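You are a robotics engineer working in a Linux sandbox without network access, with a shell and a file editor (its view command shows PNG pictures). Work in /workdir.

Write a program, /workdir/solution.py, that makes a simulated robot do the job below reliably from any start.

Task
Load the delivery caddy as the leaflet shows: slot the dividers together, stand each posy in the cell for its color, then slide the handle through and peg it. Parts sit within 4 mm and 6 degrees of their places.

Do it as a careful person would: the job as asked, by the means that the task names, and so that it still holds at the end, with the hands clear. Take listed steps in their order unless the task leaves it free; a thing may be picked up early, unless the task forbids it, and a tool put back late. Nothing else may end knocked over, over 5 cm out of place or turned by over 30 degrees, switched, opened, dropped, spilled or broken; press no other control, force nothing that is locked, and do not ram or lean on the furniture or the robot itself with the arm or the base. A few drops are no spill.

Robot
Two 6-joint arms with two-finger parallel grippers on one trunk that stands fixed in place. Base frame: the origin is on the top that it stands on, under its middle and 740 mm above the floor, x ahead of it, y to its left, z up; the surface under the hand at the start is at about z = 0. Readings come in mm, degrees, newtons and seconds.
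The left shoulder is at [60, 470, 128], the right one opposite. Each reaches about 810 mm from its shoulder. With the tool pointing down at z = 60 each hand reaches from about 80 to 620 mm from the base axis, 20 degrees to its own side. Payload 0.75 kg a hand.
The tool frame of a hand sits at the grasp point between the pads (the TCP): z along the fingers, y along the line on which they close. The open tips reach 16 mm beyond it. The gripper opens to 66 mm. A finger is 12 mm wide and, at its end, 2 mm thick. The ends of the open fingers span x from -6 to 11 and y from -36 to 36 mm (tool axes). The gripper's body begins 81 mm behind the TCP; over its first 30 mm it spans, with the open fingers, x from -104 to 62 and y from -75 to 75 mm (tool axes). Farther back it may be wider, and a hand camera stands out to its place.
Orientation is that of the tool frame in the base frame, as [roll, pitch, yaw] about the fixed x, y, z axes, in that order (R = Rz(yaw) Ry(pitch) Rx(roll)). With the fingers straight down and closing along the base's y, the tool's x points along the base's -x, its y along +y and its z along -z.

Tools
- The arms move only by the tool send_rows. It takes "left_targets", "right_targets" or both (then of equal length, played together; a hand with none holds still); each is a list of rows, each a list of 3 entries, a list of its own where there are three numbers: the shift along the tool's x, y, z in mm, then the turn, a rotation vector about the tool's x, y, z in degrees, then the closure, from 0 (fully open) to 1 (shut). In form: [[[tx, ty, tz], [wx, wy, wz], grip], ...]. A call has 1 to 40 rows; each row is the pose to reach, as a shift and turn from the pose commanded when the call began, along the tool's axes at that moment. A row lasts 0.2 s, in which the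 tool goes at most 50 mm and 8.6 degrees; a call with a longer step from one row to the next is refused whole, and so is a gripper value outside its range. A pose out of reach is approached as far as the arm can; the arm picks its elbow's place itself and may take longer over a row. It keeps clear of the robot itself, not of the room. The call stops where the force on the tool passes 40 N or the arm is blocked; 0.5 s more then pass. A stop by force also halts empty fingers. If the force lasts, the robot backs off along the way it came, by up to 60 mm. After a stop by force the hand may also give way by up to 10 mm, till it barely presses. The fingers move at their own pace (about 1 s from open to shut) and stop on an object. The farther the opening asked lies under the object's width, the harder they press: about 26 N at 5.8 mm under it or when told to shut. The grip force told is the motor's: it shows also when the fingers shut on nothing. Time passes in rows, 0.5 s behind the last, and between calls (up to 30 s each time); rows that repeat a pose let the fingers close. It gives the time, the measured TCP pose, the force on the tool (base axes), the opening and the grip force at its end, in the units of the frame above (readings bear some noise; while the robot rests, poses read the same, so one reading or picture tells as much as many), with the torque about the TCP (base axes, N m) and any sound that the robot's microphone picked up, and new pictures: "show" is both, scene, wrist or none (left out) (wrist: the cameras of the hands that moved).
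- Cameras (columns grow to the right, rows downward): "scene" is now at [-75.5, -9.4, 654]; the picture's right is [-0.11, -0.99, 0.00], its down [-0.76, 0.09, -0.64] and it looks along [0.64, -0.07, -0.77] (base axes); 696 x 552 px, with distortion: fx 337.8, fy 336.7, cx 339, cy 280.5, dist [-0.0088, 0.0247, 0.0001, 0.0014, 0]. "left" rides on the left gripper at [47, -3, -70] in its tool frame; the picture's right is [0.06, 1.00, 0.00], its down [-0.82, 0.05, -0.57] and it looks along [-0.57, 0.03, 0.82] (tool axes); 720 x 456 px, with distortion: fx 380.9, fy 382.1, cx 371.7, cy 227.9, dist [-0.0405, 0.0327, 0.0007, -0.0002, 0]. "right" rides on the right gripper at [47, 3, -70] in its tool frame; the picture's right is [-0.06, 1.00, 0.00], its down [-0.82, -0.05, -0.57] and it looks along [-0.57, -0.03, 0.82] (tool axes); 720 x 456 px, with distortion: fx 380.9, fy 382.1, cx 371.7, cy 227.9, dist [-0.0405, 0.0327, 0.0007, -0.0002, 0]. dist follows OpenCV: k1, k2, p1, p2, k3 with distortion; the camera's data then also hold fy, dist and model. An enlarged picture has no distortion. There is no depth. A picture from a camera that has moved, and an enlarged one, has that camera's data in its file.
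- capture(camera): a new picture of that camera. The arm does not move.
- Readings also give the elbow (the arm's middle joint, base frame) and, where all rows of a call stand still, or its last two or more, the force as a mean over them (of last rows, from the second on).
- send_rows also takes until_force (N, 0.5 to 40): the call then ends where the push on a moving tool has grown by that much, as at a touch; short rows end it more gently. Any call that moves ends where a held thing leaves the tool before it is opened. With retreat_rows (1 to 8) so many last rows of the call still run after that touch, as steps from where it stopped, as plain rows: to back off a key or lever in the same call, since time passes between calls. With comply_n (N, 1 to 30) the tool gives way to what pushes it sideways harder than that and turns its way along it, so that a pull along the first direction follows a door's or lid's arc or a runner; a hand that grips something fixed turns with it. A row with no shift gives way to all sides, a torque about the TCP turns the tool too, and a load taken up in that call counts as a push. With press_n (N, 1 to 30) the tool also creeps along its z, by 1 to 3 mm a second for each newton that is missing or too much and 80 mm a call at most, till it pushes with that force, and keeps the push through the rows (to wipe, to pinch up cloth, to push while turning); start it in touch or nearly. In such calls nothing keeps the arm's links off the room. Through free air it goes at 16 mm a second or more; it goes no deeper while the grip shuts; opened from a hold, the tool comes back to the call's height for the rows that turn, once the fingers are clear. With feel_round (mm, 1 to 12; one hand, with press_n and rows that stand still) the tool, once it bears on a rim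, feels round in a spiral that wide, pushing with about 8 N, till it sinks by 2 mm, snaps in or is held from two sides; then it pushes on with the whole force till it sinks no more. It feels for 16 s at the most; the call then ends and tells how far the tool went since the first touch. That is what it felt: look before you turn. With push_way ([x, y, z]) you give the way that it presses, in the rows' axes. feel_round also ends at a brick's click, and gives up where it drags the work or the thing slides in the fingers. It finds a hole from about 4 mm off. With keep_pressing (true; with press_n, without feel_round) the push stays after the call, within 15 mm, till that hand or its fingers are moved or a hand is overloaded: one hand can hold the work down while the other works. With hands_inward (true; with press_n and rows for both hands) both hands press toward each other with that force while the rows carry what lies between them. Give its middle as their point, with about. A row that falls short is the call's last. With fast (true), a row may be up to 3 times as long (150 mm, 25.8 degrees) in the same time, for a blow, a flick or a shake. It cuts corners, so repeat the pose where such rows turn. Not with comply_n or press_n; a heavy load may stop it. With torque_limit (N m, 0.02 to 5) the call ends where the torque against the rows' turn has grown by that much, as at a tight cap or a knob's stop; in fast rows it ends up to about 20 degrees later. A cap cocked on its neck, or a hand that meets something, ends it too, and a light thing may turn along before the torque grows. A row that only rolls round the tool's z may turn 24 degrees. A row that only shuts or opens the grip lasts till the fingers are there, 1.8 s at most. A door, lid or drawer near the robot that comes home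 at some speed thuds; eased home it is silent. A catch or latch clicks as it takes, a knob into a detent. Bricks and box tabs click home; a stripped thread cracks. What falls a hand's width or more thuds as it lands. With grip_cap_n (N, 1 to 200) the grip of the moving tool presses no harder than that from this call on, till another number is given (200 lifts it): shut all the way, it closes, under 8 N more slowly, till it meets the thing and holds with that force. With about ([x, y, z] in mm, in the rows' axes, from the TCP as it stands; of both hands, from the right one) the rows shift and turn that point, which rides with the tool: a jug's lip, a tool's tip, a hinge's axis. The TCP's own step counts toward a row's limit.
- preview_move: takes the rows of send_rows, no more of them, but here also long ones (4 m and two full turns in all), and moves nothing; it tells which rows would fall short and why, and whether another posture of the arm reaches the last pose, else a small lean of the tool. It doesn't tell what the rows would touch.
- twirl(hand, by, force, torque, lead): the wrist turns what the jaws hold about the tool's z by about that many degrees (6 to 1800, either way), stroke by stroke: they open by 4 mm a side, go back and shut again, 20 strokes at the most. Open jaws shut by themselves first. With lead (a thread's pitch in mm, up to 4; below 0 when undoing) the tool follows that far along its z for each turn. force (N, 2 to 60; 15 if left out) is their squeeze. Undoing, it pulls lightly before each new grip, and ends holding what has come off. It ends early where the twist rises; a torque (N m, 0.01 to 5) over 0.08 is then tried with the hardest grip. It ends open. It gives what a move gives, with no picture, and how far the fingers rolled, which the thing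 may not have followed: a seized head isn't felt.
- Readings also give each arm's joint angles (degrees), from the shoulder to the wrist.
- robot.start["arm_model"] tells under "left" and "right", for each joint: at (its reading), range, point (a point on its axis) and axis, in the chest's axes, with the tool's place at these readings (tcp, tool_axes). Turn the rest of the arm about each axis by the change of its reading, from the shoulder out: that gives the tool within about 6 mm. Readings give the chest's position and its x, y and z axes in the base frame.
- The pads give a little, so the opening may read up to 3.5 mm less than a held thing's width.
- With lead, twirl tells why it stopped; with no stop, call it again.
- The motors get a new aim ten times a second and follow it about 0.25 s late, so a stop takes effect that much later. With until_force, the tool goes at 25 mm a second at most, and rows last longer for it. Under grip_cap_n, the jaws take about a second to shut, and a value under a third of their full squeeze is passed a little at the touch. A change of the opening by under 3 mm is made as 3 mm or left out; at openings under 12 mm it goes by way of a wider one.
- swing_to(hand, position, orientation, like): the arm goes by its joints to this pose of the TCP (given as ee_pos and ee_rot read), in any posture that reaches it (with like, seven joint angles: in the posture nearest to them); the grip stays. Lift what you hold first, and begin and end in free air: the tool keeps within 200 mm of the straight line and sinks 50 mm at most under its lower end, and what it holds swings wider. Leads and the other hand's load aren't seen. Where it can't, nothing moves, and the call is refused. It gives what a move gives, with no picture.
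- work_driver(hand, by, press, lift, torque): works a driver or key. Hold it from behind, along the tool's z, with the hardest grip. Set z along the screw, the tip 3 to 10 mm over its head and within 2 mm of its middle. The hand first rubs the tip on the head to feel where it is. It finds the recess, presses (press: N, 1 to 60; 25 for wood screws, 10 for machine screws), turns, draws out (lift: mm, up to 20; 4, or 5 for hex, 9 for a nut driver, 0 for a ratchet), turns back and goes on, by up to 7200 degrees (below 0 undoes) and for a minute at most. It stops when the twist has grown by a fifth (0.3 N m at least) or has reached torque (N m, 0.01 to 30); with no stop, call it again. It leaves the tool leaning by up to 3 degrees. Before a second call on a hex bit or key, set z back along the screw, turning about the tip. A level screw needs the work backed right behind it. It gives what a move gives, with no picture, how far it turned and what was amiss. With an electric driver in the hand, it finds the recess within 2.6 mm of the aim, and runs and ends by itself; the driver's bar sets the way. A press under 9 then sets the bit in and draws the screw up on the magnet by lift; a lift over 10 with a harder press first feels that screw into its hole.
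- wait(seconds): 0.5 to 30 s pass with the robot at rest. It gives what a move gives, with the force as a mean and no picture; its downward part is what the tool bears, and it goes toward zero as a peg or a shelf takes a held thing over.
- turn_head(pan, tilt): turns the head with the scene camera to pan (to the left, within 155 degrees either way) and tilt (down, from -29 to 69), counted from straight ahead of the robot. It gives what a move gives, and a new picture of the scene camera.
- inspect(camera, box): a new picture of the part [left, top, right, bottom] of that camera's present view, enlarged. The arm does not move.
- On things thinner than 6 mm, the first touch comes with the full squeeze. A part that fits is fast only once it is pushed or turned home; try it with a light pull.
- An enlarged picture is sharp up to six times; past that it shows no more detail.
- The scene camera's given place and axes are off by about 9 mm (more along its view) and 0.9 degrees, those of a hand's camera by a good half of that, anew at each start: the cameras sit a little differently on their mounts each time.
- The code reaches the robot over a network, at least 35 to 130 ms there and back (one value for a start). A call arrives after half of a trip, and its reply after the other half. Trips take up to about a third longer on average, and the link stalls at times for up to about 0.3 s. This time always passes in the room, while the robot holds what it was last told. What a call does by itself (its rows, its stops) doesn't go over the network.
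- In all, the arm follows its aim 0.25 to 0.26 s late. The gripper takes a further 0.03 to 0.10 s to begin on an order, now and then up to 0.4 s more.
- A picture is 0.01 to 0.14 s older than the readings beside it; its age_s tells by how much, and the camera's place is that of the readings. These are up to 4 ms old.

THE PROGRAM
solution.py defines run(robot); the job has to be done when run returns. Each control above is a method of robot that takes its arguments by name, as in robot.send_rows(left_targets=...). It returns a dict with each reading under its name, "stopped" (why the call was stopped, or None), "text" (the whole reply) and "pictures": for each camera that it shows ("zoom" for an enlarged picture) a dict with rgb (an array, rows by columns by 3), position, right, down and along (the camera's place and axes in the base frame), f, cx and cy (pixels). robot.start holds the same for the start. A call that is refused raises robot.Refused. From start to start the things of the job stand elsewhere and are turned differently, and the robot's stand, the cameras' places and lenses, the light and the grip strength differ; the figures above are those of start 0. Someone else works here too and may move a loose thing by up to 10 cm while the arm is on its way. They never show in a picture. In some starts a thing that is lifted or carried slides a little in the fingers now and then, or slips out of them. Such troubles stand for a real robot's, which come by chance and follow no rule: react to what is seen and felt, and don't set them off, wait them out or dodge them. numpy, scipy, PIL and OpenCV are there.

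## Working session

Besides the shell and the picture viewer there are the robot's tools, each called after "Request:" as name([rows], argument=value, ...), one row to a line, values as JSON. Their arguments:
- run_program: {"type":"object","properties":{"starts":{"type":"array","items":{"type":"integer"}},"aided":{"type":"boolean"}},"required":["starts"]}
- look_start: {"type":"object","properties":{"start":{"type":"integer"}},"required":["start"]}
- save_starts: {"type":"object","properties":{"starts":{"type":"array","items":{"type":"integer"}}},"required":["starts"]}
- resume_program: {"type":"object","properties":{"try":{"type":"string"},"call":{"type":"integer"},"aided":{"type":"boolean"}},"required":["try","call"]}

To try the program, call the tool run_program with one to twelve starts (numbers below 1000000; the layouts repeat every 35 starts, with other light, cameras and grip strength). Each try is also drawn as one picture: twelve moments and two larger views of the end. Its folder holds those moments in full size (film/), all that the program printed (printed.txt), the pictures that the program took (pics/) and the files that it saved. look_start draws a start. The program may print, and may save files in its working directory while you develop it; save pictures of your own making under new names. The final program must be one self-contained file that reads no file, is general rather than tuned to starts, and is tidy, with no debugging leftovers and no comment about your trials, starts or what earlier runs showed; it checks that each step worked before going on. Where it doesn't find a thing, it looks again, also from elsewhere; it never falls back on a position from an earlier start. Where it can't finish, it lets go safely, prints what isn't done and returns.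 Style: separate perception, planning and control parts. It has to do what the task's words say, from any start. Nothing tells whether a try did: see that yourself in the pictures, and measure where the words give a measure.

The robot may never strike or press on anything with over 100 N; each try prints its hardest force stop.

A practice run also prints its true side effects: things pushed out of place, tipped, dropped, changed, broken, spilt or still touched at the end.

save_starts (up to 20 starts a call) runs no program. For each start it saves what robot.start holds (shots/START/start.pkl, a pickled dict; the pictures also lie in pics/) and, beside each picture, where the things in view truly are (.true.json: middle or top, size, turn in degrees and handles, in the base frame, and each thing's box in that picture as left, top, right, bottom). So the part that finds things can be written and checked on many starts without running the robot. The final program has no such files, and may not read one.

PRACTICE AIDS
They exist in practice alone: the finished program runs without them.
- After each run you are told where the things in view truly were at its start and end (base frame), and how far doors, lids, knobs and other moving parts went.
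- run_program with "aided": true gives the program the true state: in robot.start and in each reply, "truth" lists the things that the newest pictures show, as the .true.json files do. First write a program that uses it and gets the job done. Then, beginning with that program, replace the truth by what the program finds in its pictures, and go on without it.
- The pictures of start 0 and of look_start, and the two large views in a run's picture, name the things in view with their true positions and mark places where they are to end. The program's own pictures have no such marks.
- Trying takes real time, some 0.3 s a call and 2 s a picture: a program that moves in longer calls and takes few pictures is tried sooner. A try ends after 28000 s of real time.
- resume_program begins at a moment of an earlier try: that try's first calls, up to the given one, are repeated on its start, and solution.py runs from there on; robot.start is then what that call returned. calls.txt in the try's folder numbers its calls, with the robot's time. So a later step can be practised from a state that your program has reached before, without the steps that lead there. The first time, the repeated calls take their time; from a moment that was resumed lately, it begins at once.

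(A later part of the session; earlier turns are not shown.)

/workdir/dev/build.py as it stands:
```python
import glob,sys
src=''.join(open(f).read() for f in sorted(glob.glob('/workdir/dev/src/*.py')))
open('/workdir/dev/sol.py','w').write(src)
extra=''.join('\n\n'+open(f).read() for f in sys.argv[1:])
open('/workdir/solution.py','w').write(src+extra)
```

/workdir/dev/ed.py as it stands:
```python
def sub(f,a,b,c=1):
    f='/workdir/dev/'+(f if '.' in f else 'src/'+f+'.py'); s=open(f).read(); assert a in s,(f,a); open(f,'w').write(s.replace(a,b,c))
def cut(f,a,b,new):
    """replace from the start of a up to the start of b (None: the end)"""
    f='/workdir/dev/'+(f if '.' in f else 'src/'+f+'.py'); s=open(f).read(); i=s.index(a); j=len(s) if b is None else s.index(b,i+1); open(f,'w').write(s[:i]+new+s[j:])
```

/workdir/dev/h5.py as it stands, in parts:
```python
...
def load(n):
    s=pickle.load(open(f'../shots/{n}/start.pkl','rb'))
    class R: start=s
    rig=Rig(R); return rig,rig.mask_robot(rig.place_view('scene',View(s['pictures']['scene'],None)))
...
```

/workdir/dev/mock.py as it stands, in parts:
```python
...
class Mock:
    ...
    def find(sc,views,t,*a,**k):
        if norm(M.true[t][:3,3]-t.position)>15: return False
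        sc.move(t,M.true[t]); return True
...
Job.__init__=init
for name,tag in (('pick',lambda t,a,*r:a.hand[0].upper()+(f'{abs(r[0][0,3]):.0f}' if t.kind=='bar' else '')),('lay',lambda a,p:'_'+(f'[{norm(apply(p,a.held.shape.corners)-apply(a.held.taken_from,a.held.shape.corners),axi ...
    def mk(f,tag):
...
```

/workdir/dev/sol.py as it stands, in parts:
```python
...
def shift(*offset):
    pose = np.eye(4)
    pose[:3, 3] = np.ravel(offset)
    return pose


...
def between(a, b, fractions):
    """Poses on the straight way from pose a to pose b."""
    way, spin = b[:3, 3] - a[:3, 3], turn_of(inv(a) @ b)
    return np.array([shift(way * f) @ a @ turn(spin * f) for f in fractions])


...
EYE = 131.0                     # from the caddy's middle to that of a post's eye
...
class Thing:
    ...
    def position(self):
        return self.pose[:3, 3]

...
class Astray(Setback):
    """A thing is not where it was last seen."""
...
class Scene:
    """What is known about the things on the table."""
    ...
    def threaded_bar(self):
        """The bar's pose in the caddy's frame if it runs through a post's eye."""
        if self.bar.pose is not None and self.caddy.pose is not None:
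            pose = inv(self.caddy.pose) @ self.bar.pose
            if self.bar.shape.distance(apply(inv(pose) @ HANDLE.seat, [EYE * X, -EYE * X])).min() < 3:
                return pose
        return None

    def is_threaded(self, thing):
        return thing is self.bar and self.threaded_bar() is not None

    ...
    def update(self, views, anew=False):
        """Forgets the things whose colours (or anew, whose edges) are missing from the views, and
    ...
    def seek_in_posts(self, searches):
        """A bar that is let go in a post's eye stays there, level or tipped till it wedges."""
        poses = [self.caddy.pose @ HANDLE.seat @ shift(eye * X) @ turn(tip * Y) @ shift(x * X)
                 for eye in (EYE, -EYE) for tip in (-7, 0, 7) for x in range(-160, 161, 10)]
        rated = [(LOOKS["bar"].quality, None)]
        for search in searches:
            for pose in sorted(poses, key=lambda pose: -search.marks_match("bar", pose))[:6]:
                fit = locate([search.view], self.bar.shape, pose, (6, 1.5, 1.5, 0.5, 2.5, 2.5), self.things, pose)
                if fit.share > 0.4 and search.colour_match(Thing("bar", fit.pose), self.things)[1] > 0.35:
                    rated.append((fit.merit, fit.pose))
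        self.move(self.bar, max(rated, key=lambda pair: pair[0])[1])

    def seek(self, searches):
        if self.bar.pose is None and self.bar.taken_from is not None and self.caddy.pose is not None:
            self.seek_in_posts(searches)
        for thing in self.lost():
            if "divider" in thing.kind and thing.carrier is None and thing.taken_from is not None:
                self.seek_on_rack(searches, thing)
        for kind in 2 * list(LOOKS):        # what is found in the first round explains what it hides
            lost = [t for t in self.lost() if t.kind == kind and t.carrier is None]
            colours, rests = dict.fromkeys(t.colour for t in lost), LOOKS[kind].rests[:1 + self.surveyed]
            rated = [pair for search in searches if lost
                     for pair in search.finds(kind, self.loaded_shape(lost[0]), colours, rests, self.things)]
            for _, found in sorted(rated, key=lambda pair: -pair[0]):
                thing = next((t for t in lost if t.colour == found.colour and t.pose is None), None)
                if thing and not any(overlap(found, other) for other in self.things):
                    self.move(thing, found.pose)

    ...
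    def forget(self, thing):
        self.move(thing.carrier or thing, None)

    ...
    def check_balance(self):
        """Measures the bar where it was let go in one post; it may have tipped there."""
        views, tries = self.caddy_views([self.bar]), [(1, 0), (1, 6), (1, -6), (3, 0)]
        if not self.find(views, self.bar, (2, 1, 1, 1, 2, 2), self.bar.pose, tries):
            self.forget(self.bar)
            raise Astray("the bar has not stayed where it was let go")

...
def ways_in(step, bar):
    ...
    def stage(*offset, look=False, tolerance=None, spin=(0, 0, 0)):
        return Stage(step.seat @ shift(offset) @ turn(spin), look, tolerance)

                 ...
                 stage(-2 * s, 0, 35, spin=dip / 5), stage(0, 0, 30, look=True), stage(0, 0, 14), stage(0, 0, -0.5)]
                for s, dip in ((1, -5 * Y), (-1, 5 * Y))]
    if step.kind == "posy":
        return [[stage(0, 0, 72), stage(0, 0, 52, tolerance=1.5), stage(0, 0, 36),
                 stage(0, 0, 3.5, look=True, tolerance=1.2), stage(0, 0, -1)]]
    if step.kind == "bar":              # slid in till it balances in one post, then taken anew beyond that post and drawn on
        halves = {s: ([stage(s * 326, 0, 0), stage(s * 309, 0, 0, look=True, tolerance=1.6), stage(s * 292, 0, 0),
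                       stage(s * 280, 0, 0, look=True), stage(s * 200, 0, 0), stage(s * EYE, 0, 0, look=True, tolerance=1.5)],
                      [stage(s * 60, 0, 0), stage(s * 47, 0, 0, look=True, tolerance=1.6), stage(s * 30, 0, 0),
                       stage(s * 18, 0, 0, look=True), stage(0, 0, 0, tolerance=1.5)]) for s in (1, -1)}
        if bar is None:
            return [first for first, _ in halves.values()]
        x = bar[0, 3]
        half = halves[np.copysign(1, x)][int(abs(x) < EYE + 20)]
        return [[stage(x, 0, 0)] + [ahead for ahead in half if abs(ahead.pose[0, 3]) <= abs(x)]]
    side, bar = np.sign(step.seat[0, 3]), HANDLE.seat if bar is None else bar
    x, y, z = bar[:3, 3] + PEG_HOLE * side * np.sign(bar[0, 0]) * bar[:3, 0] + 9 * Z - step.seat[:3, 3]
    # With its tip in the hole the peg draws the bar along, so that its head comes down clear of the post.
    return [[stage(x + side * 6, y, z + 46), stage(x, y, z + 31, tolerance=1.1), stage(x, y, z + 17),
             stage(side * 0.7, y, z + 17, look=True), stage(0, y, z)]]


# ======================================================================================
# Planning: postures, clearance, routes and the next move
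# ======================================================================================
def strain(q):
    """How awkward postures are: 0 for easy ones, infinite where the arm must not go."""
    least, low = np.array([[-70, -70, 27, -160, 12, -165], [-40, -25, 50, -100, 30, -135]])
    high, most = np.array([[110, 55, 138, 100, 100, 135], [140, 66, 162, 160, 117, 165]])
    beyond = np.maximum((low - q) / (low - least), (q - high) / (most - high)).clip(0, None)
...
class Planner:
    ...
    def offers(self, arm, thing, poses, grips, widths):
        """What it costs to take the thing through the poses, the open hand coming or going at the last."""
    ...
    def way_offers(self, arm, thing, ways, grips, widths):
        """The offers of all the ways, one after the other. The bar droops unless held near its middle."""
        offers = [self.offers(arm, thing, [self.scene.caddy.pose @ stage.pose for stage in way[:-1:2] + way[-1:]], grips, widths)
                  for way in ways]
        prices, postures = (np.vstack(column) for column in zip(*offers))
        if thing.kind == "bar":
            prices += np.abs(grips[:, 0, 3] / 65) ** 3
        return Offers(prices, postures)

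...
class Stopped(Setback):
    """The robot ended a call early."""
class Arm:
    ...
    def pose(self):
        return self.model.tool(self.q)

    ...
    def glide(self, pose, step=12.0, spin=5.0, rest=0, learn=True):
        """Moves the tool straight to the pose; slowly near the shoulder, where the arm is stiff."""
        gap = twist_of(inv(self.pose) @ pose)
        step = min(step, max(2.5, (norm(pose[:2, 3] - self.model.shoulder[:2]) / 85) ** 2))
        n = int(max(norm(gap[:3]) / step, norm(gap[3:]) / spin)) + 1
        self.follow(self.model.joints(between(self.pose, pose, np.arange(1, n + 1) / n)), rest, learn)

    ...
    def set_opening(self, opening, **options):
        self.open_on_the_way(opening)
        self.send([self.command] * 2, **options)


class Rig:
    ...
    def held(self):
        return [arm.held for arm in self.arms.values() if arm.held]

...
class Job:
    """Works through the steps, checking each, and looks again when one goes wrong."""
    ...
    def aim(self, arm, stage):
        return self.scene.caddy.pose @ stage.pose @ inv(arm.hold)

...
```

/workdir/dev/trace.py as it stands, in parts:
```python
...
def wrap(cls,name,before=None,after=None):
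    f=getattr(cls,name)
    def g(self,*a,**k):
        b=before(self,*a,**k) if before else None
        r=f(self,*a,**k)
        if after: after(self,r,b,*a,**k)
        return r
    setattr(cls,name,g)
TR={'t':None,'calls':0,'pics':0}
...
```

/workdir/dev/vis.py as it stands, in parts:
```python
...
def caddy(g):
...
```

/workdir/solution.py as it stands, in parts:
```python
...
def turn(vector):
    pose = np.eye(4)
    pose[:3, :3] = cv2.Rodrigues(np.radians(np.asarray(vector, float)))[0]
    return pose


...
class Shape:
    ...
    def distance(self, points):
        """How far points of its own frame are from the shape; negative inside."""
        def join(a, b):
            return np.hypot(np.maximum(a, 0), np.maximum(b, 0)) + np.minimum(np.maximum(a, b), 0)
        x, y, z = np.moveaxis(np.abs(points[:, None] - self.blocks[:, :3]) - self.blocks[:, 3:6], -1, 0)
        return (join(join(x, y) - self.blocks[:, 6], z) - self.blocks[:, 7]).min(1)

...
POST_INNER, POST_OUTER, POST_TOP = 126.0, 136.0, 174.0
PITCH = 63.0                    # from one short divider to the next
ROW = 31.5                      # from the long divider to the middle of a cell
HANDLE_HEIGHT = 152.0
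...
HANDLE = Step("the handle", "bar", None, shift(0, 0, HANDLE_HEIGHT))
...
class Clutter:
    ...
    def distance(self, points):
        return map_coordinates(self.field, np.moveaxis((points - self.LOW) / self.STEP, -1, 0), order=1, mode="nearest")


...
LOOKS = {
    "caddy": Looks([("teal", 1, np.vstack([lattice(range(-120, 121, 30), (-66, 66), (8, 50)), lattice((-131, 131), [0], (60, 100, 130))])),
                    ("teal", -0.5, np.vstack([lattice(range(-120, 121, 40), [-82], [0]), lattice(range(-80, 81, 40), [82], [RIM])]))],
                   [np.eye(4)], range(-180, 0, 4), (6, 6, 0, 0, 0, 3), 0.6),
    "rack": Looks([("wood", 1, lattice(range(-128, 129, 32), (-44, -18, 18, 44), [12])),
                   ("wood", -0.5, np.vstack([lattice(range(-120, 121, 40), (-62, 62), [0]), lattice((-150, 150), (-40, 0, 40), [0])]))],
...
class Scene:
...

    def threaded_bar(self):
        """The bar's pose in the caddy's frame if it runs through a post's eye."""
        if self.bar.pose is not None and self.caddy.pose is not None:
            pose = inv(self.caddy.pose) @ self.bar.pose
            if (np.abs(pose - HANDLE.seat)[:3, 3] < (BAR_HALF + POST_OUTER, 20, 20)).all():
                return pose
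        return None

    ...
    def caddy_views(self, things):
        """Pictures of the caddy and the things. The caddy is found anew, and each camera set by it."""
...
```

```bash
cd /workdir/dev; cat > _e.py <<'E'
from ed import *
sub('g_plan','''        offers = [self.offers(arm, thing, [self.scene.caddy.pose @ stage.pose for stage in way[:-1:2] + way[-1:]], grips, widths)
                  for way in ways]
''','''        offers = [self.offers(arm, thing, self.scene.caddy.pose @ waypoints(way), grips, widths) for way in ways]
''')
sub('g_plan','''stage(0, y, z)]]

''','''stage(0, y, z)]]


def waypoints(way):
    """Poses along a way, so close together that a hand can't pass an obstacle between two."""
    poses = [stage.pose for stage in way[:-1:2] + way[-1:]]
    return np.vstack([poses[:1]] + [between(a, b, np.linspace(0, 1, int(norm((b - a)[:3, 3]) / 25) + 2)[1:])
                                    for a, b in zip(poses, poses[1:])])

''')
sub('mock.py',"f'{abs(r[0][0,3]):.0f}'","f'{abs(r[0][0,3]):.0f}'+(f'@{(inv(a.rig.robot.job.scene.caddy.pose)@t.pose@r[0])[0,3]:.0f}' if t.position[2]>100 else '')")
E
python3 _e.py; python3 build.py dbg.py; (OMP_NUM_THREADS=1 timeout 570 python3 mock.py 0 $(seq 0 2 34) > m1.txt 2>&1 &  OMP_NUM_THREADS=1 timeout 570 python3 mock.py 0 $(seq 1 2 33) > m2.txt 2>&1; wait); cat m1.txt m2.txt | awk '{printf "%s:", $1; for(i=14;i<=NF-2;i++) printf " %s", $i; printf "\n"}' | sed 's/<The caddy is loaded.>/ok/; s/([0-9]*s)//g' | cut -c1-110 | paste -sd'|'; grep -c Setback m1.txt m2.txt; sed -n '/== the handle/,$p' ../runs/039_start2025/out.txt | grep -vE "stage|find bar q0.9" | cut -c1-150 | head -16
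```

```text
0: L150_[45mm]R32 L38@93 L L_R ok|2: L_L32 L38@-94 L L_R ok|4: R32 L38@93 L L_R ok|6: R35 L38@93 L R ok|8: L_L32 R38@-93 L R ok|10: R158_[30mm]R32 L38@93 L L_R ok|12: L35 R38@-93 L L_R ok|14: R35 L35@96 L L_R ok|16: R32 L43@88 L L_R ok|18: L_L153_[152mm]R35 L38@93 L R ok|20: R32 L38@93 L R_R ok|22: L_L150_[30mm]L32 L35@-96 L L_R ok|24: L32 R38@-93 L R ok|1: R32 L38@93 L R ok|3: L_L_L32 L35@-96 L R ok|5: R38 L32@98 L L_R ok|7: L150_[45mm]R32 L38@93 L R ok|9: L_R98 L38@93 L L_R ok|11: R38 L32@98 L L_R ok|13: L32 L35@-96 L L_R ok|15: L32 L35@-96 L L_R ok|17: R32 L38@93 L L_R ok|19: R32 L35@96 L L_R ok|21: L153_[113mm]L32 L35@-96 L L_R ok|23: L32 L32@-99 L R ok|25: R68 L38@93 L R ok|27: L_L95 L35@-96 L R ok|29: L32 L35@-96 L R ok
m1.txt:0
m2.txt:0
== the handle t 587.5 real 812 call 424
  plan bar [210.  30.   9.] 0.2 Pick left lean 0 at 32 (0.6s) call 424
   grip 608.7 left [207.3  62.2  20.4] F [2.6, -6.0, 0.8] o 17.1 33.0  
  plan bar [208.  31.  44.] 0.2 Insert left  (0.0s) call 434
   TEXT time_s: 613.3 | left_ee_pos: [222.6, 59.5, 61.2] | left_ee_rot: [179.4, 1.5, 92.8] | left_wrist_force: [-0.8, 1.4, -0.4] | left_moment: [-0.14
   !! call 435 send_rows stopped in row 1 (left hand): the held thing left the tool; the commanded pose is now the measured one | []
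Setback: the bar slipped out of the left hand.
   RECOVER False call 436
   update 4 lost [] moved [('bar', [208.0, 33.0, 9.0])]
== the handle t 617.5 real 875 call 446
  plan bar [208.  33.   9.] 0.2 Pick left lean 0 at 32 (0.2s) call 446
   grip 641.1 left [206.6  65.1  19.7] F [0.3, -1.9, 7.1] o 17.1 33.3  
  plan bar [207.  35.  44.] 0.2 Insert left  (0.0s) call 455
  plan bar [317. 187. 151.] 0.3 Pick left lean 0 at 32 (0.1s) call 480
   grip 675.5 left [307.6 218.9 162.7] F [0.9, 0.0, 7.0] o 17.1 32.9  
  plan bar [318. 187. 152.] 0.2 Insert left  (0.0s) call 487
```

```bash
cd /workdir/dev; cat > inj4.py <<'E'
INJ={}
_run4=run
def run(robot):
    c=next(t for t in robot.start['truth'] if t['name']=='delivery caddy')['centre']
    INJ.update({319:dict(at=[250,85],lose=0),322:dict(at=[190,70],lose=1),376:dict(at=[275,100],lose=1)}.get(round(c[0]),dict(at=[],lose=0)))
    _run4(robot)
_adv4=Job.advance
def adv4(s,arm,stage,way):
    x=stage.pose[0,3]
    if arm.held.kind=='bar' and INJ['at'] and abs(x)<INJ['at'][0]:
        at=INJ['at'].pop(0); arm.glide(s.aim(arm,stage._replace(pose=shift((np.sign(x)*at-x)*X)@stage.pose)),step=8,learn=False)
        t,arm.held=arm.held,None; t.pose=None; arm.set_opening(35); print('   INJECT let go at',at); INJ['now']=1
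        raise Stopped('injected slip')
    return _adv4(s,arm,stage,way)
Job.advance=adv4
_cb4=Scene.check_balance
def cb4(s):
    if INJ.pop('now',0) and INJ['lose']: s.forget(s.bar); raise Astray('injected loss')
    _cb4(s)
Scene.check_balance=cb4
def _thr(s,*a):
    p=s.threaded_bar(); tr=[np.round(t['centre']).tolist() for t in TR['t'] if t['name']=='handle bar']
    print('   THREADED',None if p is None else (p[:3,3].round(1),p[:3,0].round(3)),'true',tr)
wrap(Scene,'check_balance',after=_thr); wrap(Scene,'seek_in_posts',after=_thr)
E
python3 build.py dbg.py trace.py inj4.py; python3 - <<'E'
import pickle
for s in (2012,2016,2025):
    T=pickle.load(open(f'/workdir/runs/039_start{s}/truths.pkl','rb')); print(s,[t['centre'] for t in T[0][2] if t['name']=='delivery caddy'])
E
```

```text
2012 [[319.0, 1.0, 87.0]]
2016 [[322.0, 14.0, 87.0]]
2025 [[376.0, 69.0, 87.0]]
```

Request:
run_program(starts=[2030,2023,2013,2012,2016,2025], aided=true)

```text
start 2030: the program ran to its end; ended at 793 s after 576 calls; force stops 0; side effects: none; picture: runs/040_start2030/film.png
truly, at the start (base frame, mm): delivery caddy middle [317.0, 45.0, 87.0], turned -90.0 degrees; long divider middle [400.0, 331.0, 28.0], turned 0.0 degrees; short divider middle [325.0, 295.0, 28.0], turned 0.0 degrees; short divider middle [475.0, 295.0, 28.0], turned 0.0 degrees; short divider middle [400.0, 259.0, 28.0], turned 0.0 degrees; table posy middle [411.0, -278.0, 62.0], turned -80.0 degrees; table posy middle [241.0, -205.0, 62.0], turned 4.0 degrees; table posy middle [553.0, -358.0, 62.0], turned -85.0 degrees; table posy middle [103.0, -316.0, 62.0], turned -115.0 degrees; table posy middle [132.0, -151.0, 62.0], turned 69.0 degrees; table posy middle [310.0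, -325.0, 62.0], turned 14.0 degrees; table posy middle [358.0, -179.0, 62.0], turned -118.0 degrees; table posy middle [223.0, -335.0, 62.0], turned -60.0 degrees; handle bar middle [200.0, 26.0, 9.0], turned -88.0 degrees; handle peg middle [263.0, 382.0, 8.0], turned 175.0 degrees; handle peg middle [457.0, 159.0, 8.0], turned 30.0 degrees
truly, at the end (base frame, mm): delivery caddy middle [316.0, 45.0, 87.0], turned -90.0 degrees; long divider middle [316.0, 45.0, 32.0], turned -90.0 degrees; short divider middle [315.0, -19.0, 32.0], turned 0.0 degrees; short divider middle [316.0, 108.0, 32.0], turned 0.0 degrees; short divider middle [316.0, 45.0, 32.0], turned 0.0 degrees; table posy middle [285.0, 139.0, 72.0], turned -16.0 degrees; table posy middle [350.0, 14.0, 72.0], turned 54.0 degrees; table posy middle [347.0, -49.0, 72.0], turned -84.0 degrees; table posy middle [284.0, -49.0, 72.0], turned -135.0 degrees; table posy middle [349.0, 140.0, 72.0], turned 120.0 degrees; table posy middle [348.0, 77.0, 72.0], turned 44.0 degrees; table posy middle [286.0, 76.0, 72.0], turned -87.0 degrees; table posy middle [286.0, 13.0, 72.0], turned -19.0 degrees; handle bar middle [317.0, 44.0, 151.0], turned -90.0 degrees; handle peg middle [316.0, 189.0, 157.0], turned -2.0 degrees; handle peg middle [317.0, -101.0, 157.0], turned 167.0 degrees
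0 setbacks; The caddy is loaded. done 576 246 888 (0.92, 763)

start 2023: the program ran to its end; ended at 829 s after 664 calls; force stops 0; side effects: none; picture: runs/040_start2023/film.png
truly, at the start (base frame, mm): delivery caddy middle [336.0, -19.0, 87.0], turned -89.0 degrees; long divider middle [400.0, 281.0, 28.0], turned 0.0 degrees; short divider middle [325.0, 245.0, 28.0], turned 0.0 degrees; short divider middle [475.0, 245.0, 28.0], turned 0.0 degrees; short divider middle [400.0, 209.0, 28.0], turned 0.0 degrees; table posy middle [406.0, -217.0, 62.0], turned -79.0 degrees; table posy middle [425.0, -367.0, 62.0], turned 167.0 degrees; table posy middle [570.0, -350.0, 62.0], turned -157.0 degrees; table posy middle [138.0, -138.0, 62.0], turned -53.0 degrees; table posy middle [334.0, -369.0, 62.0], turned 77.0 degrees; table posy middle [485.0, -260.0, 62.0], turned -90.0 degrees; table posy middle [463.0, -35.0, 62.0], turned -102.0 degrees; table posy middle [133.0, -291.0, 62.0], turned -84.0 degrees; handle bar middle [223.0, -70.0, 9.0], turned 95.0 degrees; handle peg middle [170.0, 150.0, 8.0], turned 47.0 degrees; handle peg middle [456.0, 341.0, 8.0], turned 45.0 degrees
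truly, at the end (base frame, mm): delivery caddy middle [333.0, -23.0, 87.0], turned -88.0 degrees; long divider middle [333.0, -23.0, 32.0], turned -88.0 degrees; short divider middle [335.0, -87.0, 32.0], turned 2.0 degrees; short divider middle [332.0, 41.0, 32.0], turned 2.0 degrees; short divider middle [333.0, -23.0, 32.0], turned 2.0 degrees; table posy middle [363.0, 10.0, 72.0], turned -67.0 degrees; table posy middle [365.0, -54.0, 72.0], turned 158.0 degrees; table posy middle [367.0, -116.0, 72.0], turned 115.0 degrees; table posy middle [360.0, 72.0, 72.0], turned -57.0 degrees; table posy middle [304.0, -118.0, 72.0], turned 59.0 degrees; table posy middle [299.0, 71.0, 72.0], turned -27.0 degrees; table posy middle [300.0, 9.0, 72.0], turned 10.0 degrees; table posy middle [303.0, -54.0, 72.0], turned -63.0 degrees; handle bar middle [333.0, -24.0, 151.0], turned 92.0 degrees; handle peg middle [338.0, -168.0, 157.0], turned 153.0 degrees; handle peg middle [328.0, 121.0, 157.0], turned 0.0 degrees
2 setbacks; The caddy is loaded. done 664 276 951 (0.91, 778)

start 2013: the program ran to its end; ended at 853 s after 612 calls; force stops 0; side effects: none; picture: runs/040_start2013/film.png
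truly, at the start (base frame, mm): delivery caddy middle [338.0, 60.0, 87.0], turned -89.0 degrees; long divider middle [400.0, 381.0, 28.0], turned 0.0 degrees; short divider middle [325.0, 345.0, 28.0], turned 0.0 degrees; short divider middle [475.0, 345.0, 28.0], turned 0.0 degrees; short divider middle [400.0, 309.0, 28.0], turned 0.0 degrees; table posy middle [268.0, -223.0, 62.0], turned -84.0 degrees; table posy middle [635.0, -230.0, 62.0], turned 167.0 degrees; table posy middle [107.0, -247.0, 62.0], turned -162.0 degrees; table posy middle [160.0, 145.0, 62.0], turned 33.0 degrees; table posy middle [303.0, -306.0, 62.0], turned -68.0 degrees; table posy middle [419.0, -225.0, 62.0], turned 56.0 degrees; table posy middle [525.0, -182.0, 62.0], turned 169.0 degrees; table posy middle [457.0, 5.0, 62.0], turned -5.0 degrees; handle bar middle [231.0, 77.0, 9.0], turned -90.0 degrees; handle peg middle [290.0, 268.0, 8.0], turned 128.0 degrees; handle peg middle [406.0, 443.0, 8.0], turned -51.0 degrees
truly, at the end (base frame, mm): delivery caddy middle [338.0, 60.0, 87.0], turned -89.0 degrees; long divider middle [338.0, 60.0, 32.0], turned -89.0 degrees; short divider middle [338.0, 60.0, 32.0], turned 1.0 degrees; short divider middle [338.0, 125.0, 32.0], turned 1.0 degrees; short divider middle [339.0, -3.0, 32.0], turned 1.0 degrees; table posy middle [371.0, 93.0, 72.0], turned -51.0 degrees; table posy middle [373.0, 31.0, 72.0], turned 161.0 degrees; table posy middle [373.0, -33.0, 72.0], turned -140.0 degrees; table posy middle [309.0, -35.0, 72.0], turned 25.0 degrees; table posy middle [368.0, 156.0, 72.0], turned -92.0 degrees; table posy middle [305.0, 155.0, 72.0], turned 120.0 degrees; table posy middle [308.0, 91.0, 72.0], turned -129.0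 degrees; table posy middle [307.0, 28.0, 72.0], turned -98.0 degrees; handle bar middle [339.0, 60.0, 151.0], turned -89.0 degrees; handle peg middle [341.0, -86.0, 157.0], turned -134.0 degrees; handle peg middle [337.0, 204.0, 157.0], turned 1.0 degrees
0 setbacks; The caddy is loaded. done 612 258 953 (0.92, 517)

start 2012: the program ran to its end; ended at 839 s after 599 calls; force stops 0; side effects: none; picture: runs/040_start2012/film.png
truly, at the start (base frame, mm): delivery caddy middle [319.0, 1.0, 87.0], turned -87.0 degrees; long divider middle [350.0, 281.0, 28.0], turned 0.0 degrees; short divider middle [275.0, 245.0, 28.0], turned 0.0 degrees; short divider middle [425.0, 245.0, 28.0], turned 0.0 degrees; short divider middle [350.0, 209.0, 28.0], turned 0.0 degrees; table posy middle [227.0, -358.0, 62.0], turned -71.0 degrees; table posy middle [116.0, -9.0, 62.0], turned -96.0 degrees; table posy middle [405.0, -337.0, 62.0], turned 89.0 degrees; table posy middle [242.0, -186.0, 62.0], turned -176.0 degrees; table posy middle [115.0, -243.0, 62.0], turned 175.0 degrees; table posy middle [347.0, -204.0, 62.0], turned -51.0 degrees; table posy middle [131.0, -331.0, 62.0], turned -91.0 degrees; table posy middle [579.0, -295.0, 62.0], turned 42.0 degrees; handle bar middle [182.0, -33.0, 9.0], turned -88.0 degrees; handle peg middle [100.0, 310.0, 8.0], turned 168.0 degrees; handle peg middle [227.0, 332.0, 8.0], turned 6.0 degrees
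truly, at the end (base frame, mm): delivery caddy middle [319.0, 1.0, 87.0], turned -87.0 degrees; long divider middle [319.0, 1.0, 32.0], turned -87.0 degrees; short divider middle [321.0, -62.0, 32.0], turned 3.0 degrees; short divider middle [319.0, 1.0, 32.0], turned 3.0 degrees; short divider middle [316.0, 64.0, 32.0], turned 3.0 degrees; table posy middle [281.0, 95.0, 72.0], turned -126.0 degrees; table posy middle [351.0, -30.0, 72.0], turned -113.0 degrees; table posy middle [354.0, -91.0, 72.0], turned 62.0 degrees; table posy middle [346.0, 97.0, 72.0], turned -173.0 degrees; table posy middle [291.0, -95.0, 72.0], turned -162.0 degrees; table posy middle [348.0, 34.0, 72.0], turned -38.0 degrees; table posy middle [285.0, 32.0, 72.0], turned 133.0 degrees; table posy middle [289.0, -32.0, 72.0], turned 46.0 degrees; handle bar middle [319.0, 0.0, 151.0], turned -87.0 degrees; handle peg middle [326.0, -145.0, 157.0], turned 170.0 degrees; handle peg middle [311.0, 145.0, 157.0], turned 5.0 degrees
1 setbacks; The caddy is loaded. done 599 266 914 (0.91, 417)

start 2016: the program ran to its end; ended at 845 s after 632 calls; force stops 0; side effects: none; picture: runs/040_start2016/film.png
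truly, at the start (base frame, mm): delivery caddy middle [322.0, 14.0, 87.0], turned -91.0 degrees; long divider middle [400.0, 331.0, 28.0], turned 0.0 degrees; short divider middle [325.0, 295.0, 28.0], turned 0.0 degrees; short divider middle [475.0, 295.0, 28.0], turned 0.0 degrees; short divider middle [400.0, 259.0, 28.0], turned 0.0 degrees; table posy middle [421.0, -189.0, 62.0], turned 8.0 degrees; table posy middle [329.0, -233.0, 62.0], turned 18.0 degrees; table posy middle [574.0, -241.0, 62.0], turned 61.0 degrees; table posy middle [84.0, -118.0, 62.0], turned 48.0 degrees; table posy middle [452.0, 56.0, 62.0], turned 35.0 degrees; table posy middle [294.0, -334.0, 62.0], turned 56.0 degrees; table posy middle [224.0, -200.0, 62.0], turned 162.0 degrees; table posy middle [616.0, -338.0, 62.0], turned 81.0 degrees; handle bar middle [219.0, 36.0, 9.0], turned -89.0 degrees; handle peg middle [401.0, 399.0, 8.0], turned -15.0 degrees; handle peg middle [168.0, 20.0, 8.0], turned 1.0 degrees
truly, at the end (base frame, mm): delivery caddy middle [322.0, 14.0, 87.0], turned -91.0 degrees; long divider middle [322.0, 14.0, 32.0], turned -91.0 degrees; short divider middle [321.0, -49.0, 32.0], turned -1.0 degrees; short divider middle [323.0, 78.0, 32.0], turned -1.0 degrees; short divider middle [321.0, 14.0, 32.0], turned -1.0 degrees; table posy middle [292.0, 109.0, 72.0], turned -21.0 degrees; table posy middle [291.0, 47.0, 72.0], turned 57.0 degrees; table posy middle [289.0, -16.0, 72.0], turned 70.0 degrees; table posy middle [287.0, -80.0, 72.0], turned 87.0 degrees; table posy middle [355.0, 108.0, 72.0], turned 44.0 degrees; table posy middle [354.0, 45.0, 72.0], turned 65.0 degrees; table posy middle [352.0, -16.0, 72.0], turned 160.0 degrees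; table posy middle [351.0, -79.0, 72.0], turned 50.0 degrees; handle bar middle [322.0, 14.0, 151.0], turned -91.0 degrees; handle peg middle [319.0, -131.0, 157.0], turned 162.0 degrees; handle peg middle [325.0, 159.0, 157.0], turned -7.0 degrees
2 setbacks; The caddy is loaded. done 632 280 952 (0.91, 776)

start 2025: the program ran to its end; ended at 884 s after 639 calls; force stops 0; side effects: none; picture: runs/040_start2025/film.png
truly, at the start (base frame, mm): delivery caddy middle [376.0, 69.0, 87.0], turned -71.0 degrees; long divider middle [400.0, 331.0, 28.0], turned 0.0 degrees; short divider middle [325.0, 295.0, 28.0], turned 0.0 degrees; short divider middle [475.0, 295.0, 28.0], turned 0.0 degrees; short divider middle [400.0, 259.0, 28.0], turned 0.0 degrees; table posy middle [143.0, -330.0, 62.0], turned -123.0 degrees; table posy middle [160.0, -101.0, 62.0], turned 96.0 degrees; table posy middle [246.0, -356.0, 62.0], turned 88.0 degrees; table posy middle [210.0, -191.0, 62.0], turned 155.0 degrees; table posy middle [424.0, -201.0, 62.0], turned 60.0 degrees; table posy middle [551.0, -270.0, 62.0], turned 152.0 degrees; table posy middle [409.0, -285.0, 62.0], turned -67.0 degrees; table posy middle [310.0, -164.0, 62.0], turned 158.0 degrees; handle bar middle [228.0, 34.0, 9.0], turned -87.0 degrees; handle peg middle [186.0, 194.0, 8.0], turned 119.0 degrees; handle peg middle [479.0, 393.0, 8.0], turned -46.0 degrees
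truly, at the end (base frame, mm): delivery caddy middle [376.0, 68.0, 87.0], turned -71.0 degrees; long divider middle [375.0, 68.0, 32.0], turned -71.0 degrees; short divider middle [397.0, 7.0, 32.0], turned 19.0 degrees; short divider middle [375.0, 68.0, 32.0], turned 19.0 degrees; short divider middle [355.0, 128.0, 32.0], turned 19.0 degrees; table posy middle [396.0, 108.0, 72.0], turned -45.0 degrees; table posy middle [417.0, 49.0, 72.0], turned 103.0 degrees; table posy middle [356.0, 30.0, 72.0], turned 156.0 degrees; table posy middle [375.0, 167.0, 72.0], turned 112.0 degrees; table posy middle [375.0, -30.0, 72.0], turned 47.0 degrees; table posy middle [316.0, 148.0, 72.0], turned -121.0 degrees; table posy middle [336.0, 88.0, 72.0], turned -19.0 degrees; table posy middle [437.0, -11.0, 72.0], turned 166.0 degrees; handle bar middle [376.0, 68.0, 151.0], turned -71.0 degrees; handle peg middle [331.0, 205.0, 157.0], turned -3.0 degrees; handle peg middle [423.0, -69.0, 157.0], turned -176.0 degrees
2 setbacks; The caddy is loaded. done 639 280 967 (0.89, 458)
```

```bash
cd /workdir; (cd dev; python3 build.py; cp ../solution.py v4a_clean.py); for s in 2023; do echo "## $s"; sed -n '/== the handle/,/== the left peg/p' runs/040_start$s/out.txt | grep -v "find bar q0.9.* d \[[ -]*0\.[0-3 ]* *[ -]0\.[0-3 ]* *[ -]0\.[0-3 ]*" | cut -c1-125 | tr -s ' ' | head -60; done; for s in 2012 2016 2025; do echo "## $s"; grep -E "INJECT|THREADED|Setback|WIGGLE bar|NOT FOUND" runs/040_start$s/out.txt | sed 's/array//g' | tr -s ' ' | cut -c1-120; done
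```

```text
## 2023
== the handle t 592.4 real 662 call 456
 plan bar [216. -70. 9.] 3.6 Pick right lean 0 at -150 (4.2s) call 456
 find bar q0.95 n586 d [ 0.4 0.2 -0.7 0.1 0.1 0. ] o 70
 find bar q0.93 n202 d [-0. 0.9 0.9 -0.1 -0. 0. ] o 71
 grip 607.4 right [ 228.9 -216.9 19.8] F [-1.0, -3.3, 1.2] o 17.6 21.6 
 plan bar [217. -70. 43.] 3.8 Lay right (3.0s) call 465
 find bar q0.96 n635 d [ 0.4 1.1 -0. 0. 1.6 -0.2] o 72
 plan bar [186. -72. 9.] 0.2 Pick left lean 0 at 32 (0.3s) call 473
 find bar q0.95 n483 d [ 0.1 -0.4 -0.5 -0.1 0.1 -0. ] o 73
 find bar q0.93 n173 d [ 0.1 0.4 0.4 0.1 0. -0.1] o 74
 grip 633.2 left [183.3 -40.9 20.5] F [-0.9, 4.4, 0.2] o 17.2 20.9 
 plan bar [185. -71. 46.] 0.2 Insert left (0.0s) call 483
 find bar q0.92 n636 d [-0.7 0.3 0.7 0.5 -0.1 0.1] o 75
 find bar q0.90 n601 d [ 0.6 -0.5 -0. 0.2 0.1 -0. ] o 76
 stage [ 1. 0. 1. 0.1 -0. 0. ] F [-2.7, 2.3, -2.6] o 17.2
 stage [-0.9 0.3 -0.7 -0.1 -0.1 0. ] F [-4.2, 2.6, -0.9] o 17.2
 find bar q0.94 n604 d [-0.7 0.1 -0.3 -0.2 -0. 0. ] o 77
 stage [-0.8 0.7 -0.2 -0.2 0. -0. ] F [-2.6, 2.2, -1.6] o 17.2
 stage [-1.4 0. -0.7 0.3 -0.3 -0. ] F [-3.6, 4.0, -2.6] o 17.2
 stage [ 0.9 -0.4 -0.9 0. 0.1 -0.1] F [-2.4, 3.9, -2.5] o 17.2
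 find bar q0.92 n833 d [-1.1 0.1 0. 0.4 -0. -0. ] o 79
 THREADED (array([-130.8, 0.3, 151.1]), array([-1., 0., -0.])) true [[334.0, 114.0, 151.0]]
 plan bar [327. 114. 151.] 0.7 Pick right lean 30 at -38 (0.1s) call 509
 grip 674.6 right [328.2 75.1 162.1] F [4.4, 8.2, 1.2] o 17.2 21.2 
 plan bar [328. 114. 151.] 0.3 Insert right (0.0s) call 520
 find bar q0.95 n619 d [ 0.3 1.1 -0.2 0.5 -0.1 0.2] o 82
 stage [ 0.2 0.4 -2.1 0. 0.2 0.1] F [4.8, 6.6, -0.9] o 17.2
 find bar q0.94 n628 d [-0.5 0. 0.2 -0.5 -1.2 0.1] o 83
 stage [-0.5 0.6 0. 0.3 0.1 -0.1] F [1.4, 1.7, 0.7] o 17.2
 WIGGLE bar 2.0 lag 6.4 call 532
 stage [-0.3 1.8 -1.1 -0.1 0. 0.4] F [4.6, 6.1, 0.1] o 17.2
 find caddy q0.96 n687 d [-2.5 -5.9 -0. 0. -0. 1. ] o 84
Setback: the bar pushes against the caddy.
 RECOVER False call 541
 update 4 lost [] moved []
== the handle t 697.9 real 793 call 551
 plan bar [323. 112. 152.] 0.7 Pick right lean 30 at -38 (0.1s) call 551
 NOT FOUND bar [(0.47, 251), (0.49, 264)] call 554 o 86 
Setback: the bar is not where it was expected.
 RECOVER True call 554
 THREADED (array([-119.4, 0.7, 154.5]), array([0.99, 0.02, 0.14])) true [[329.0, 114.0, 151.0]]
 update 7 lost [] moved [('bar', [323.0, 96.0, 155.0])]
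 update 8 lost [] moved []
== the handle t 716.2 real 827 call 570
 plan bar [320. 111. 155.] 1.2 Pick left lean 30 at 62 (0.1s) call 570
 find bar q0.92 n467 d [ 2.5 2.3 -3.2 -0.1 0. -0.1] o 87
 grip 731.9 left [326. 53.5 171.1] F [-3.1, 4.6, -0.3] o 17.2 21.3 
 plan bar [323. 114. 151.] 1.0 Insert left (0.0s) call 579
 stage [-0.6 -0.1 -0.8 -0.2 0.4 -0.3] F [-3.6, 5.9, -0.7] o 17.2
 find bar q0.94 n567 d [ 0.8 -0.2 0.2 0.2 -0.2 0.2] o 90
 stage [-0.3 -0.3 -0.5 -0.1 0.2 0.1] F [-3.9, 6.0, 0.8] o 17.2
 stage [-0.3 0.4 -0.6 -0.2 0.4 -0. ] F [-3.5, 7.4, -0.4] o 17.2
 find bar q0.94 n496 d [-0.4 0.2 -0.1 -0. -0.2 0. ] o 91
 stage [ 0.4 1. -0.7 0.1 -0.2 -0.1] F [-5.2, 7.3, 0.2] o 17.2
 stage [ 0.4 0.1 -0.3 0. 0.2 0.2] F [-4.9, 8.3, 0.0] o 17.2
 find bar q0.95 n684 d [-0.1 -0.1 -1. -0.1 0.3 0.2] o 92
 seat the handle True [ 0.1 -0.1 -1. ] mid [ 0.1 -0.1 -1. ] tilt 0.3
== the left peg t 748.5 real 871 call 602
## 2012
 INJECT let go at 250
 NOT FOUND bar [(0.47, 424), (0.44, 365), (0.49, 463), (0.51, 493)] call 442 o 75 
Setback: the bar has not stayed where it was let go.
 THREADED (([252.4, -0.2, 136. ]), ([ 0.99, 0. , -0.14])) true [[331.0, -249.0, 134.0]]
 THREADED (([131.2, -0.4, 151.2]), ([1., 0., 0.])) true [[325.0, -130.0, 151.0]]
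 INJECT let go at 85
 THREADED (([ 83.5, -0.7, 145.2]), ([0.99, 0.01, 0.14])) true [[322.0, -82.0, 145.0]]
## 2016
 INJECT let go at 190
Setback: injected loss.
 THREADED (([190.7, -0.8, 143.6]), ([ 0.99, 0. , -0.15])) true [[317.0, -177.0, 143.0]]
 THREADED (([130.8, 0.7, 151.2]), ([1. , 0.01, 0. ])) true [[320.0, -117.0, 151.0]]
 INJECT let go at 70
Setback: injected loss.
 THREADED (([ 69.3, -0.5, 143.5]), ([ 0.99, -0.01, 0.15])) true [[320.0, -56.0, 143.0]]
## 2025
 INJECT let go at 275
Setback: injected loss.
 THREADED (([-274., -2., 132.]), ([ 0.99, -0.01, 0.16])) true [[287.0, 328.0, 130.0]]
 THREADED (([-131.8, -0.7, 151.2]), ([ 1., -0., 0.])) true [[333.0, 193.0, 151.0]]
 INJECT let go at 100
Setback: injected loss.
 THREADED (([-98.5, -0.5, 147.3]), ([ 0.99, 0.01, -0.15])) true [[343.0, 162.0, 147.0]]
```

```bash
cd /workdir; ls runs/040_start2023/o08*; python3 - <<'E'
import cv2,glob,numpy as np
ims=[cv2.imread(glob.glob(f'/workdir/runs/040_start2023/o0{n}*')[0]) for n in (83,85)]
W=1800; cv2.imwrite('/workdir/dev/m.png',np.vstack([cv2.resize(i,(W,int(i.shape[0]*W/i.shape[1])),interpolation=cv2.INTER_AREA) for i in ims]))
E
sed -n '/WIGGLE bar/,+4p' runs/040_start2023/out.txt | cut -c1-120
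```

```text
runs/040_start2023/o080_bar.jpg
runs/040_start2023/o081_bar.jpg
runs/040_start2023/o082_bar.jpg
runs/040_start2023/o083_bar.jpg
runs/040_start2023/o084_cadd.jpg
runs/040_start2023/o085_bar.jpg
runs/040_start2023/o086_lost.jpg
runs/040_start2023/o087_bar.jpg
runs/040_start2023/o088_bar.jpg
runs/040_start2023/o089_bar.jpg
   WIGGLE bar 2.0 lag 6.4 call 532
   stage [-0.3  1.8 -1.1 -0.1  0.   0.4] F [4.6, 6.1, 0.1] o 17.2
   find caddy q0.96 n687 d [-2.5 -5.9 -0.   0.  -0.   1. ]  o 84
   find bar q0.96 n621 d [-0.2  0.3  0.2 -0.6 -0.2 -0.3]  o 85
Setback: the bar pushes against the caddy.
```

View /workdir/dev/m.png

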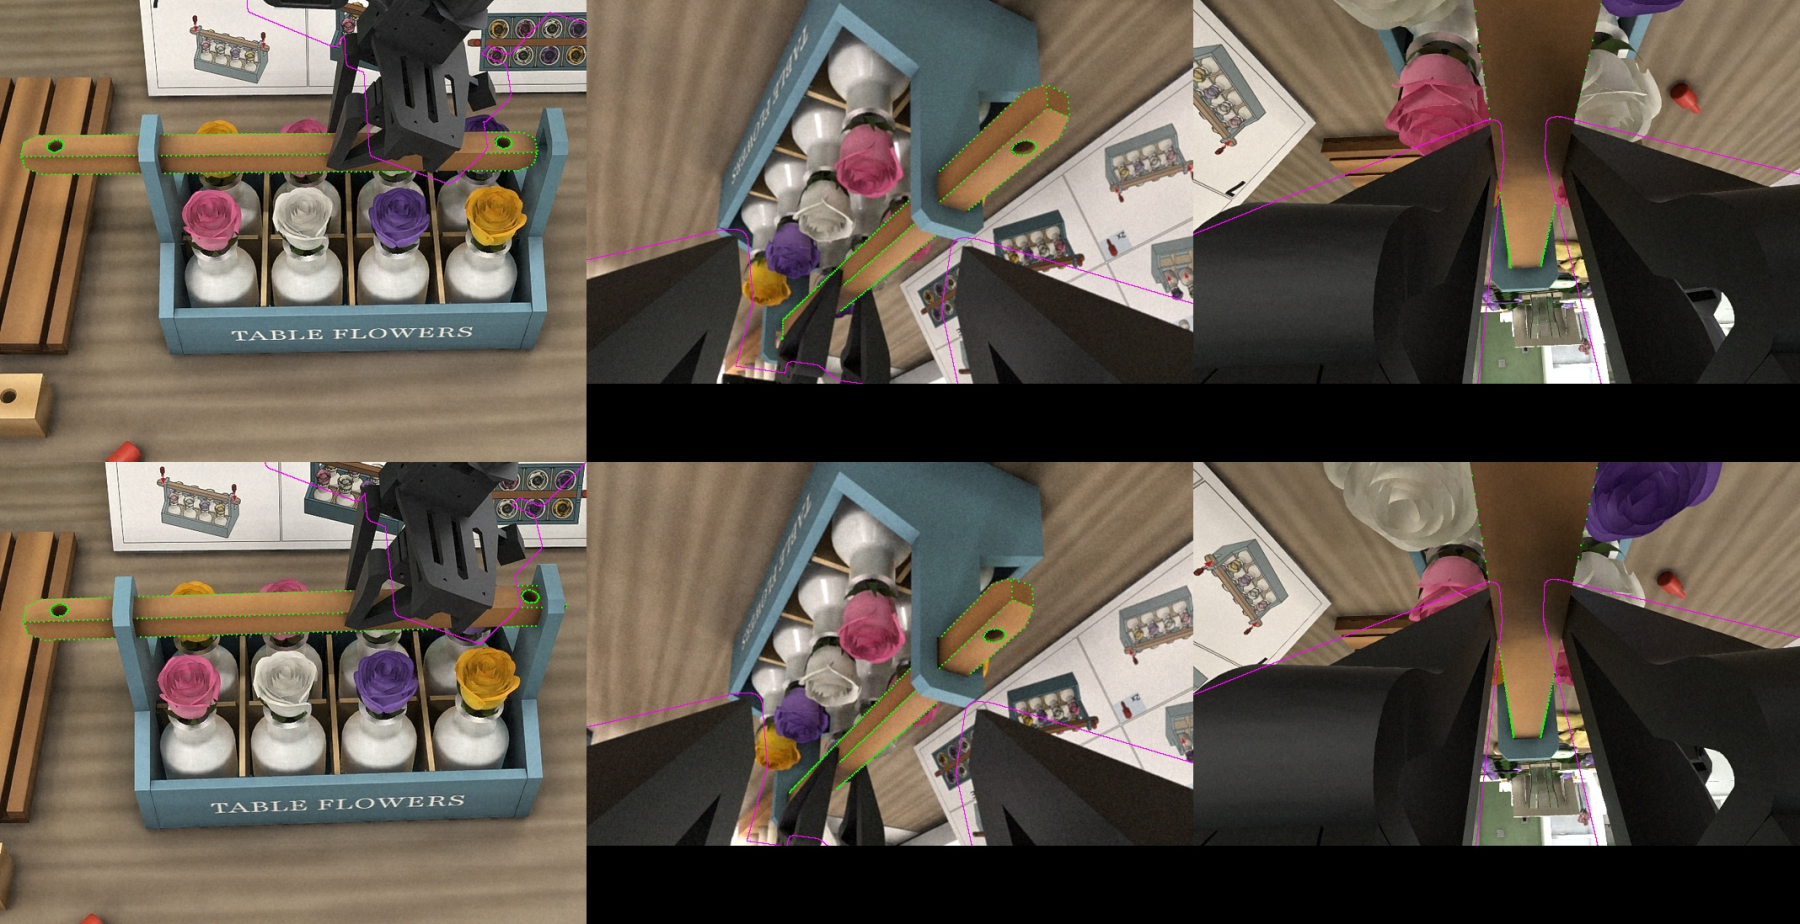

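```bash
cd /workdir/dev; cat > _e.py <<'E'
from ed import *
sub('g_plan','''                      [stage(s * 60, 0, 0), stage(s * 47, 0, 0, look=True, tolerance=1.6), stage(s * 30, 0, 0),
                       stage(s * 18, 0, 0, look=True), stage(0, 0, 0, tolerance=1.5)]) for s in (1, -1)}
''','''                      [stage(s * 60, 0, 0, look=True, tolerance=1.6), stage(s * 47, 0, 0, look=True, tolerance=1.6),
                       stage(s * 30, 0, 0), stage(s * 18, 0, 0, look=True), stage(0, 0, 0, tolerance=1.5)]) for s in (1, -1)}
''')
cut('f_scene',"        views, tries = self.caddy_views([self.bar])","            self.forget(self.bar)",'''        views = self.caddy_views([self.bar])
        eye = min(self.eyes(), key=lambda eye: norm(eye[:3, 3] - self.bar.position))
        if not self.find(views, self.bar, (2, 1, 1, 1, 2, 2), eye, [(1, 0), (1, WEDGED), (1, -WEDGED), (3, 0)]):
''')
cut('f_scene',"        poses = [self.caddy.pose @ HANDLE.seat @ shift(eye * X)",'        rated = [(LOOKS["bar"]','''        poses = [eye @ turn(tip * Y) @ shift(x * X) for eye in self.eyes() for tip in (0, WEDGED, -WEDGED) for x in range(-160, 161, 10)]
''')
cut('f_scene',"    def threaded_bar(self):","    def is_threaded",'''    def eyes(self):
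        """The poses of the eyes in the caddy's posts."""
        return [self.caddy.pose @ shift(x, 0, HANDLE_HEIGHT) for x in (EYE, -EYE) if self.caddy.pose is not None]

    def threaded_bar(self):
        """The bar's pose in the caddy's frame if it runs through a post's eye."""
        for eye in self.eyes() if self.bar.pose is not None else ():
            if self.bar.shape.distance((inv(self.bar.pose) @ eye)[None, :3, 3])[0] < 3:
                return inv(self.caddy.pose) @ self.bar.pose
        return None

''')
sub('f_scene'," and self.bar.taken_from is not None and self.caddy.pose is not None:"," and self.bar.taken_from is not None:")
sub('b_kit',"PITCH = 63.0 ","WEDGED = 8.5                    # the angle by which the bar can tip in one eye\nPITCH = 63.0 ")
E
python3 _e.py; python3 build.py dbg.py; (OMP_NUM_THREADS=1 timeout 570 python3 mock.py 0 26 28 30 32 > m1.txt 2>&1 &  OMP_NUM_THREADS=1 timeout 570 python3 mock.py 0 34 31 33 > m2.txt 2>&1; wait); cat m1.txt m2.txt | sed 's/<The caddy is loaded.>/ok/; s/([0-9]*s)//g' | cut -c1-110; python3 build.py; cp ../solution.py v4_clean.py; md5sum ../solution.py
```

```text
26 L L L L R R R R R L R R L32 L35@-96 L L_R ok 1795 31s
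28 L L L L R R R R R L R R R150_[30mm]L32 R38@-93 L R ok 1865 35s
30 L L L L R R L R R R R R L32 L35@-96 L L_R ok 1810 29s
32 L Lh L L R R R R R R R R L62 R38@-93 L L_R ok 1967 33s
34 L L L L R R R R R L L R L32 L35@-96 L L_R ok 1896 41s
31 L L L L R R R R R L L R R38 L38@93 L L_R ok 1888 31s
33 L L L L L R L R R R L R L32 L38@-93 L L_R ok 1989 38s
43ba4e1a5a6a72b9669b28dbf21dcb1f  ../solution.py
```

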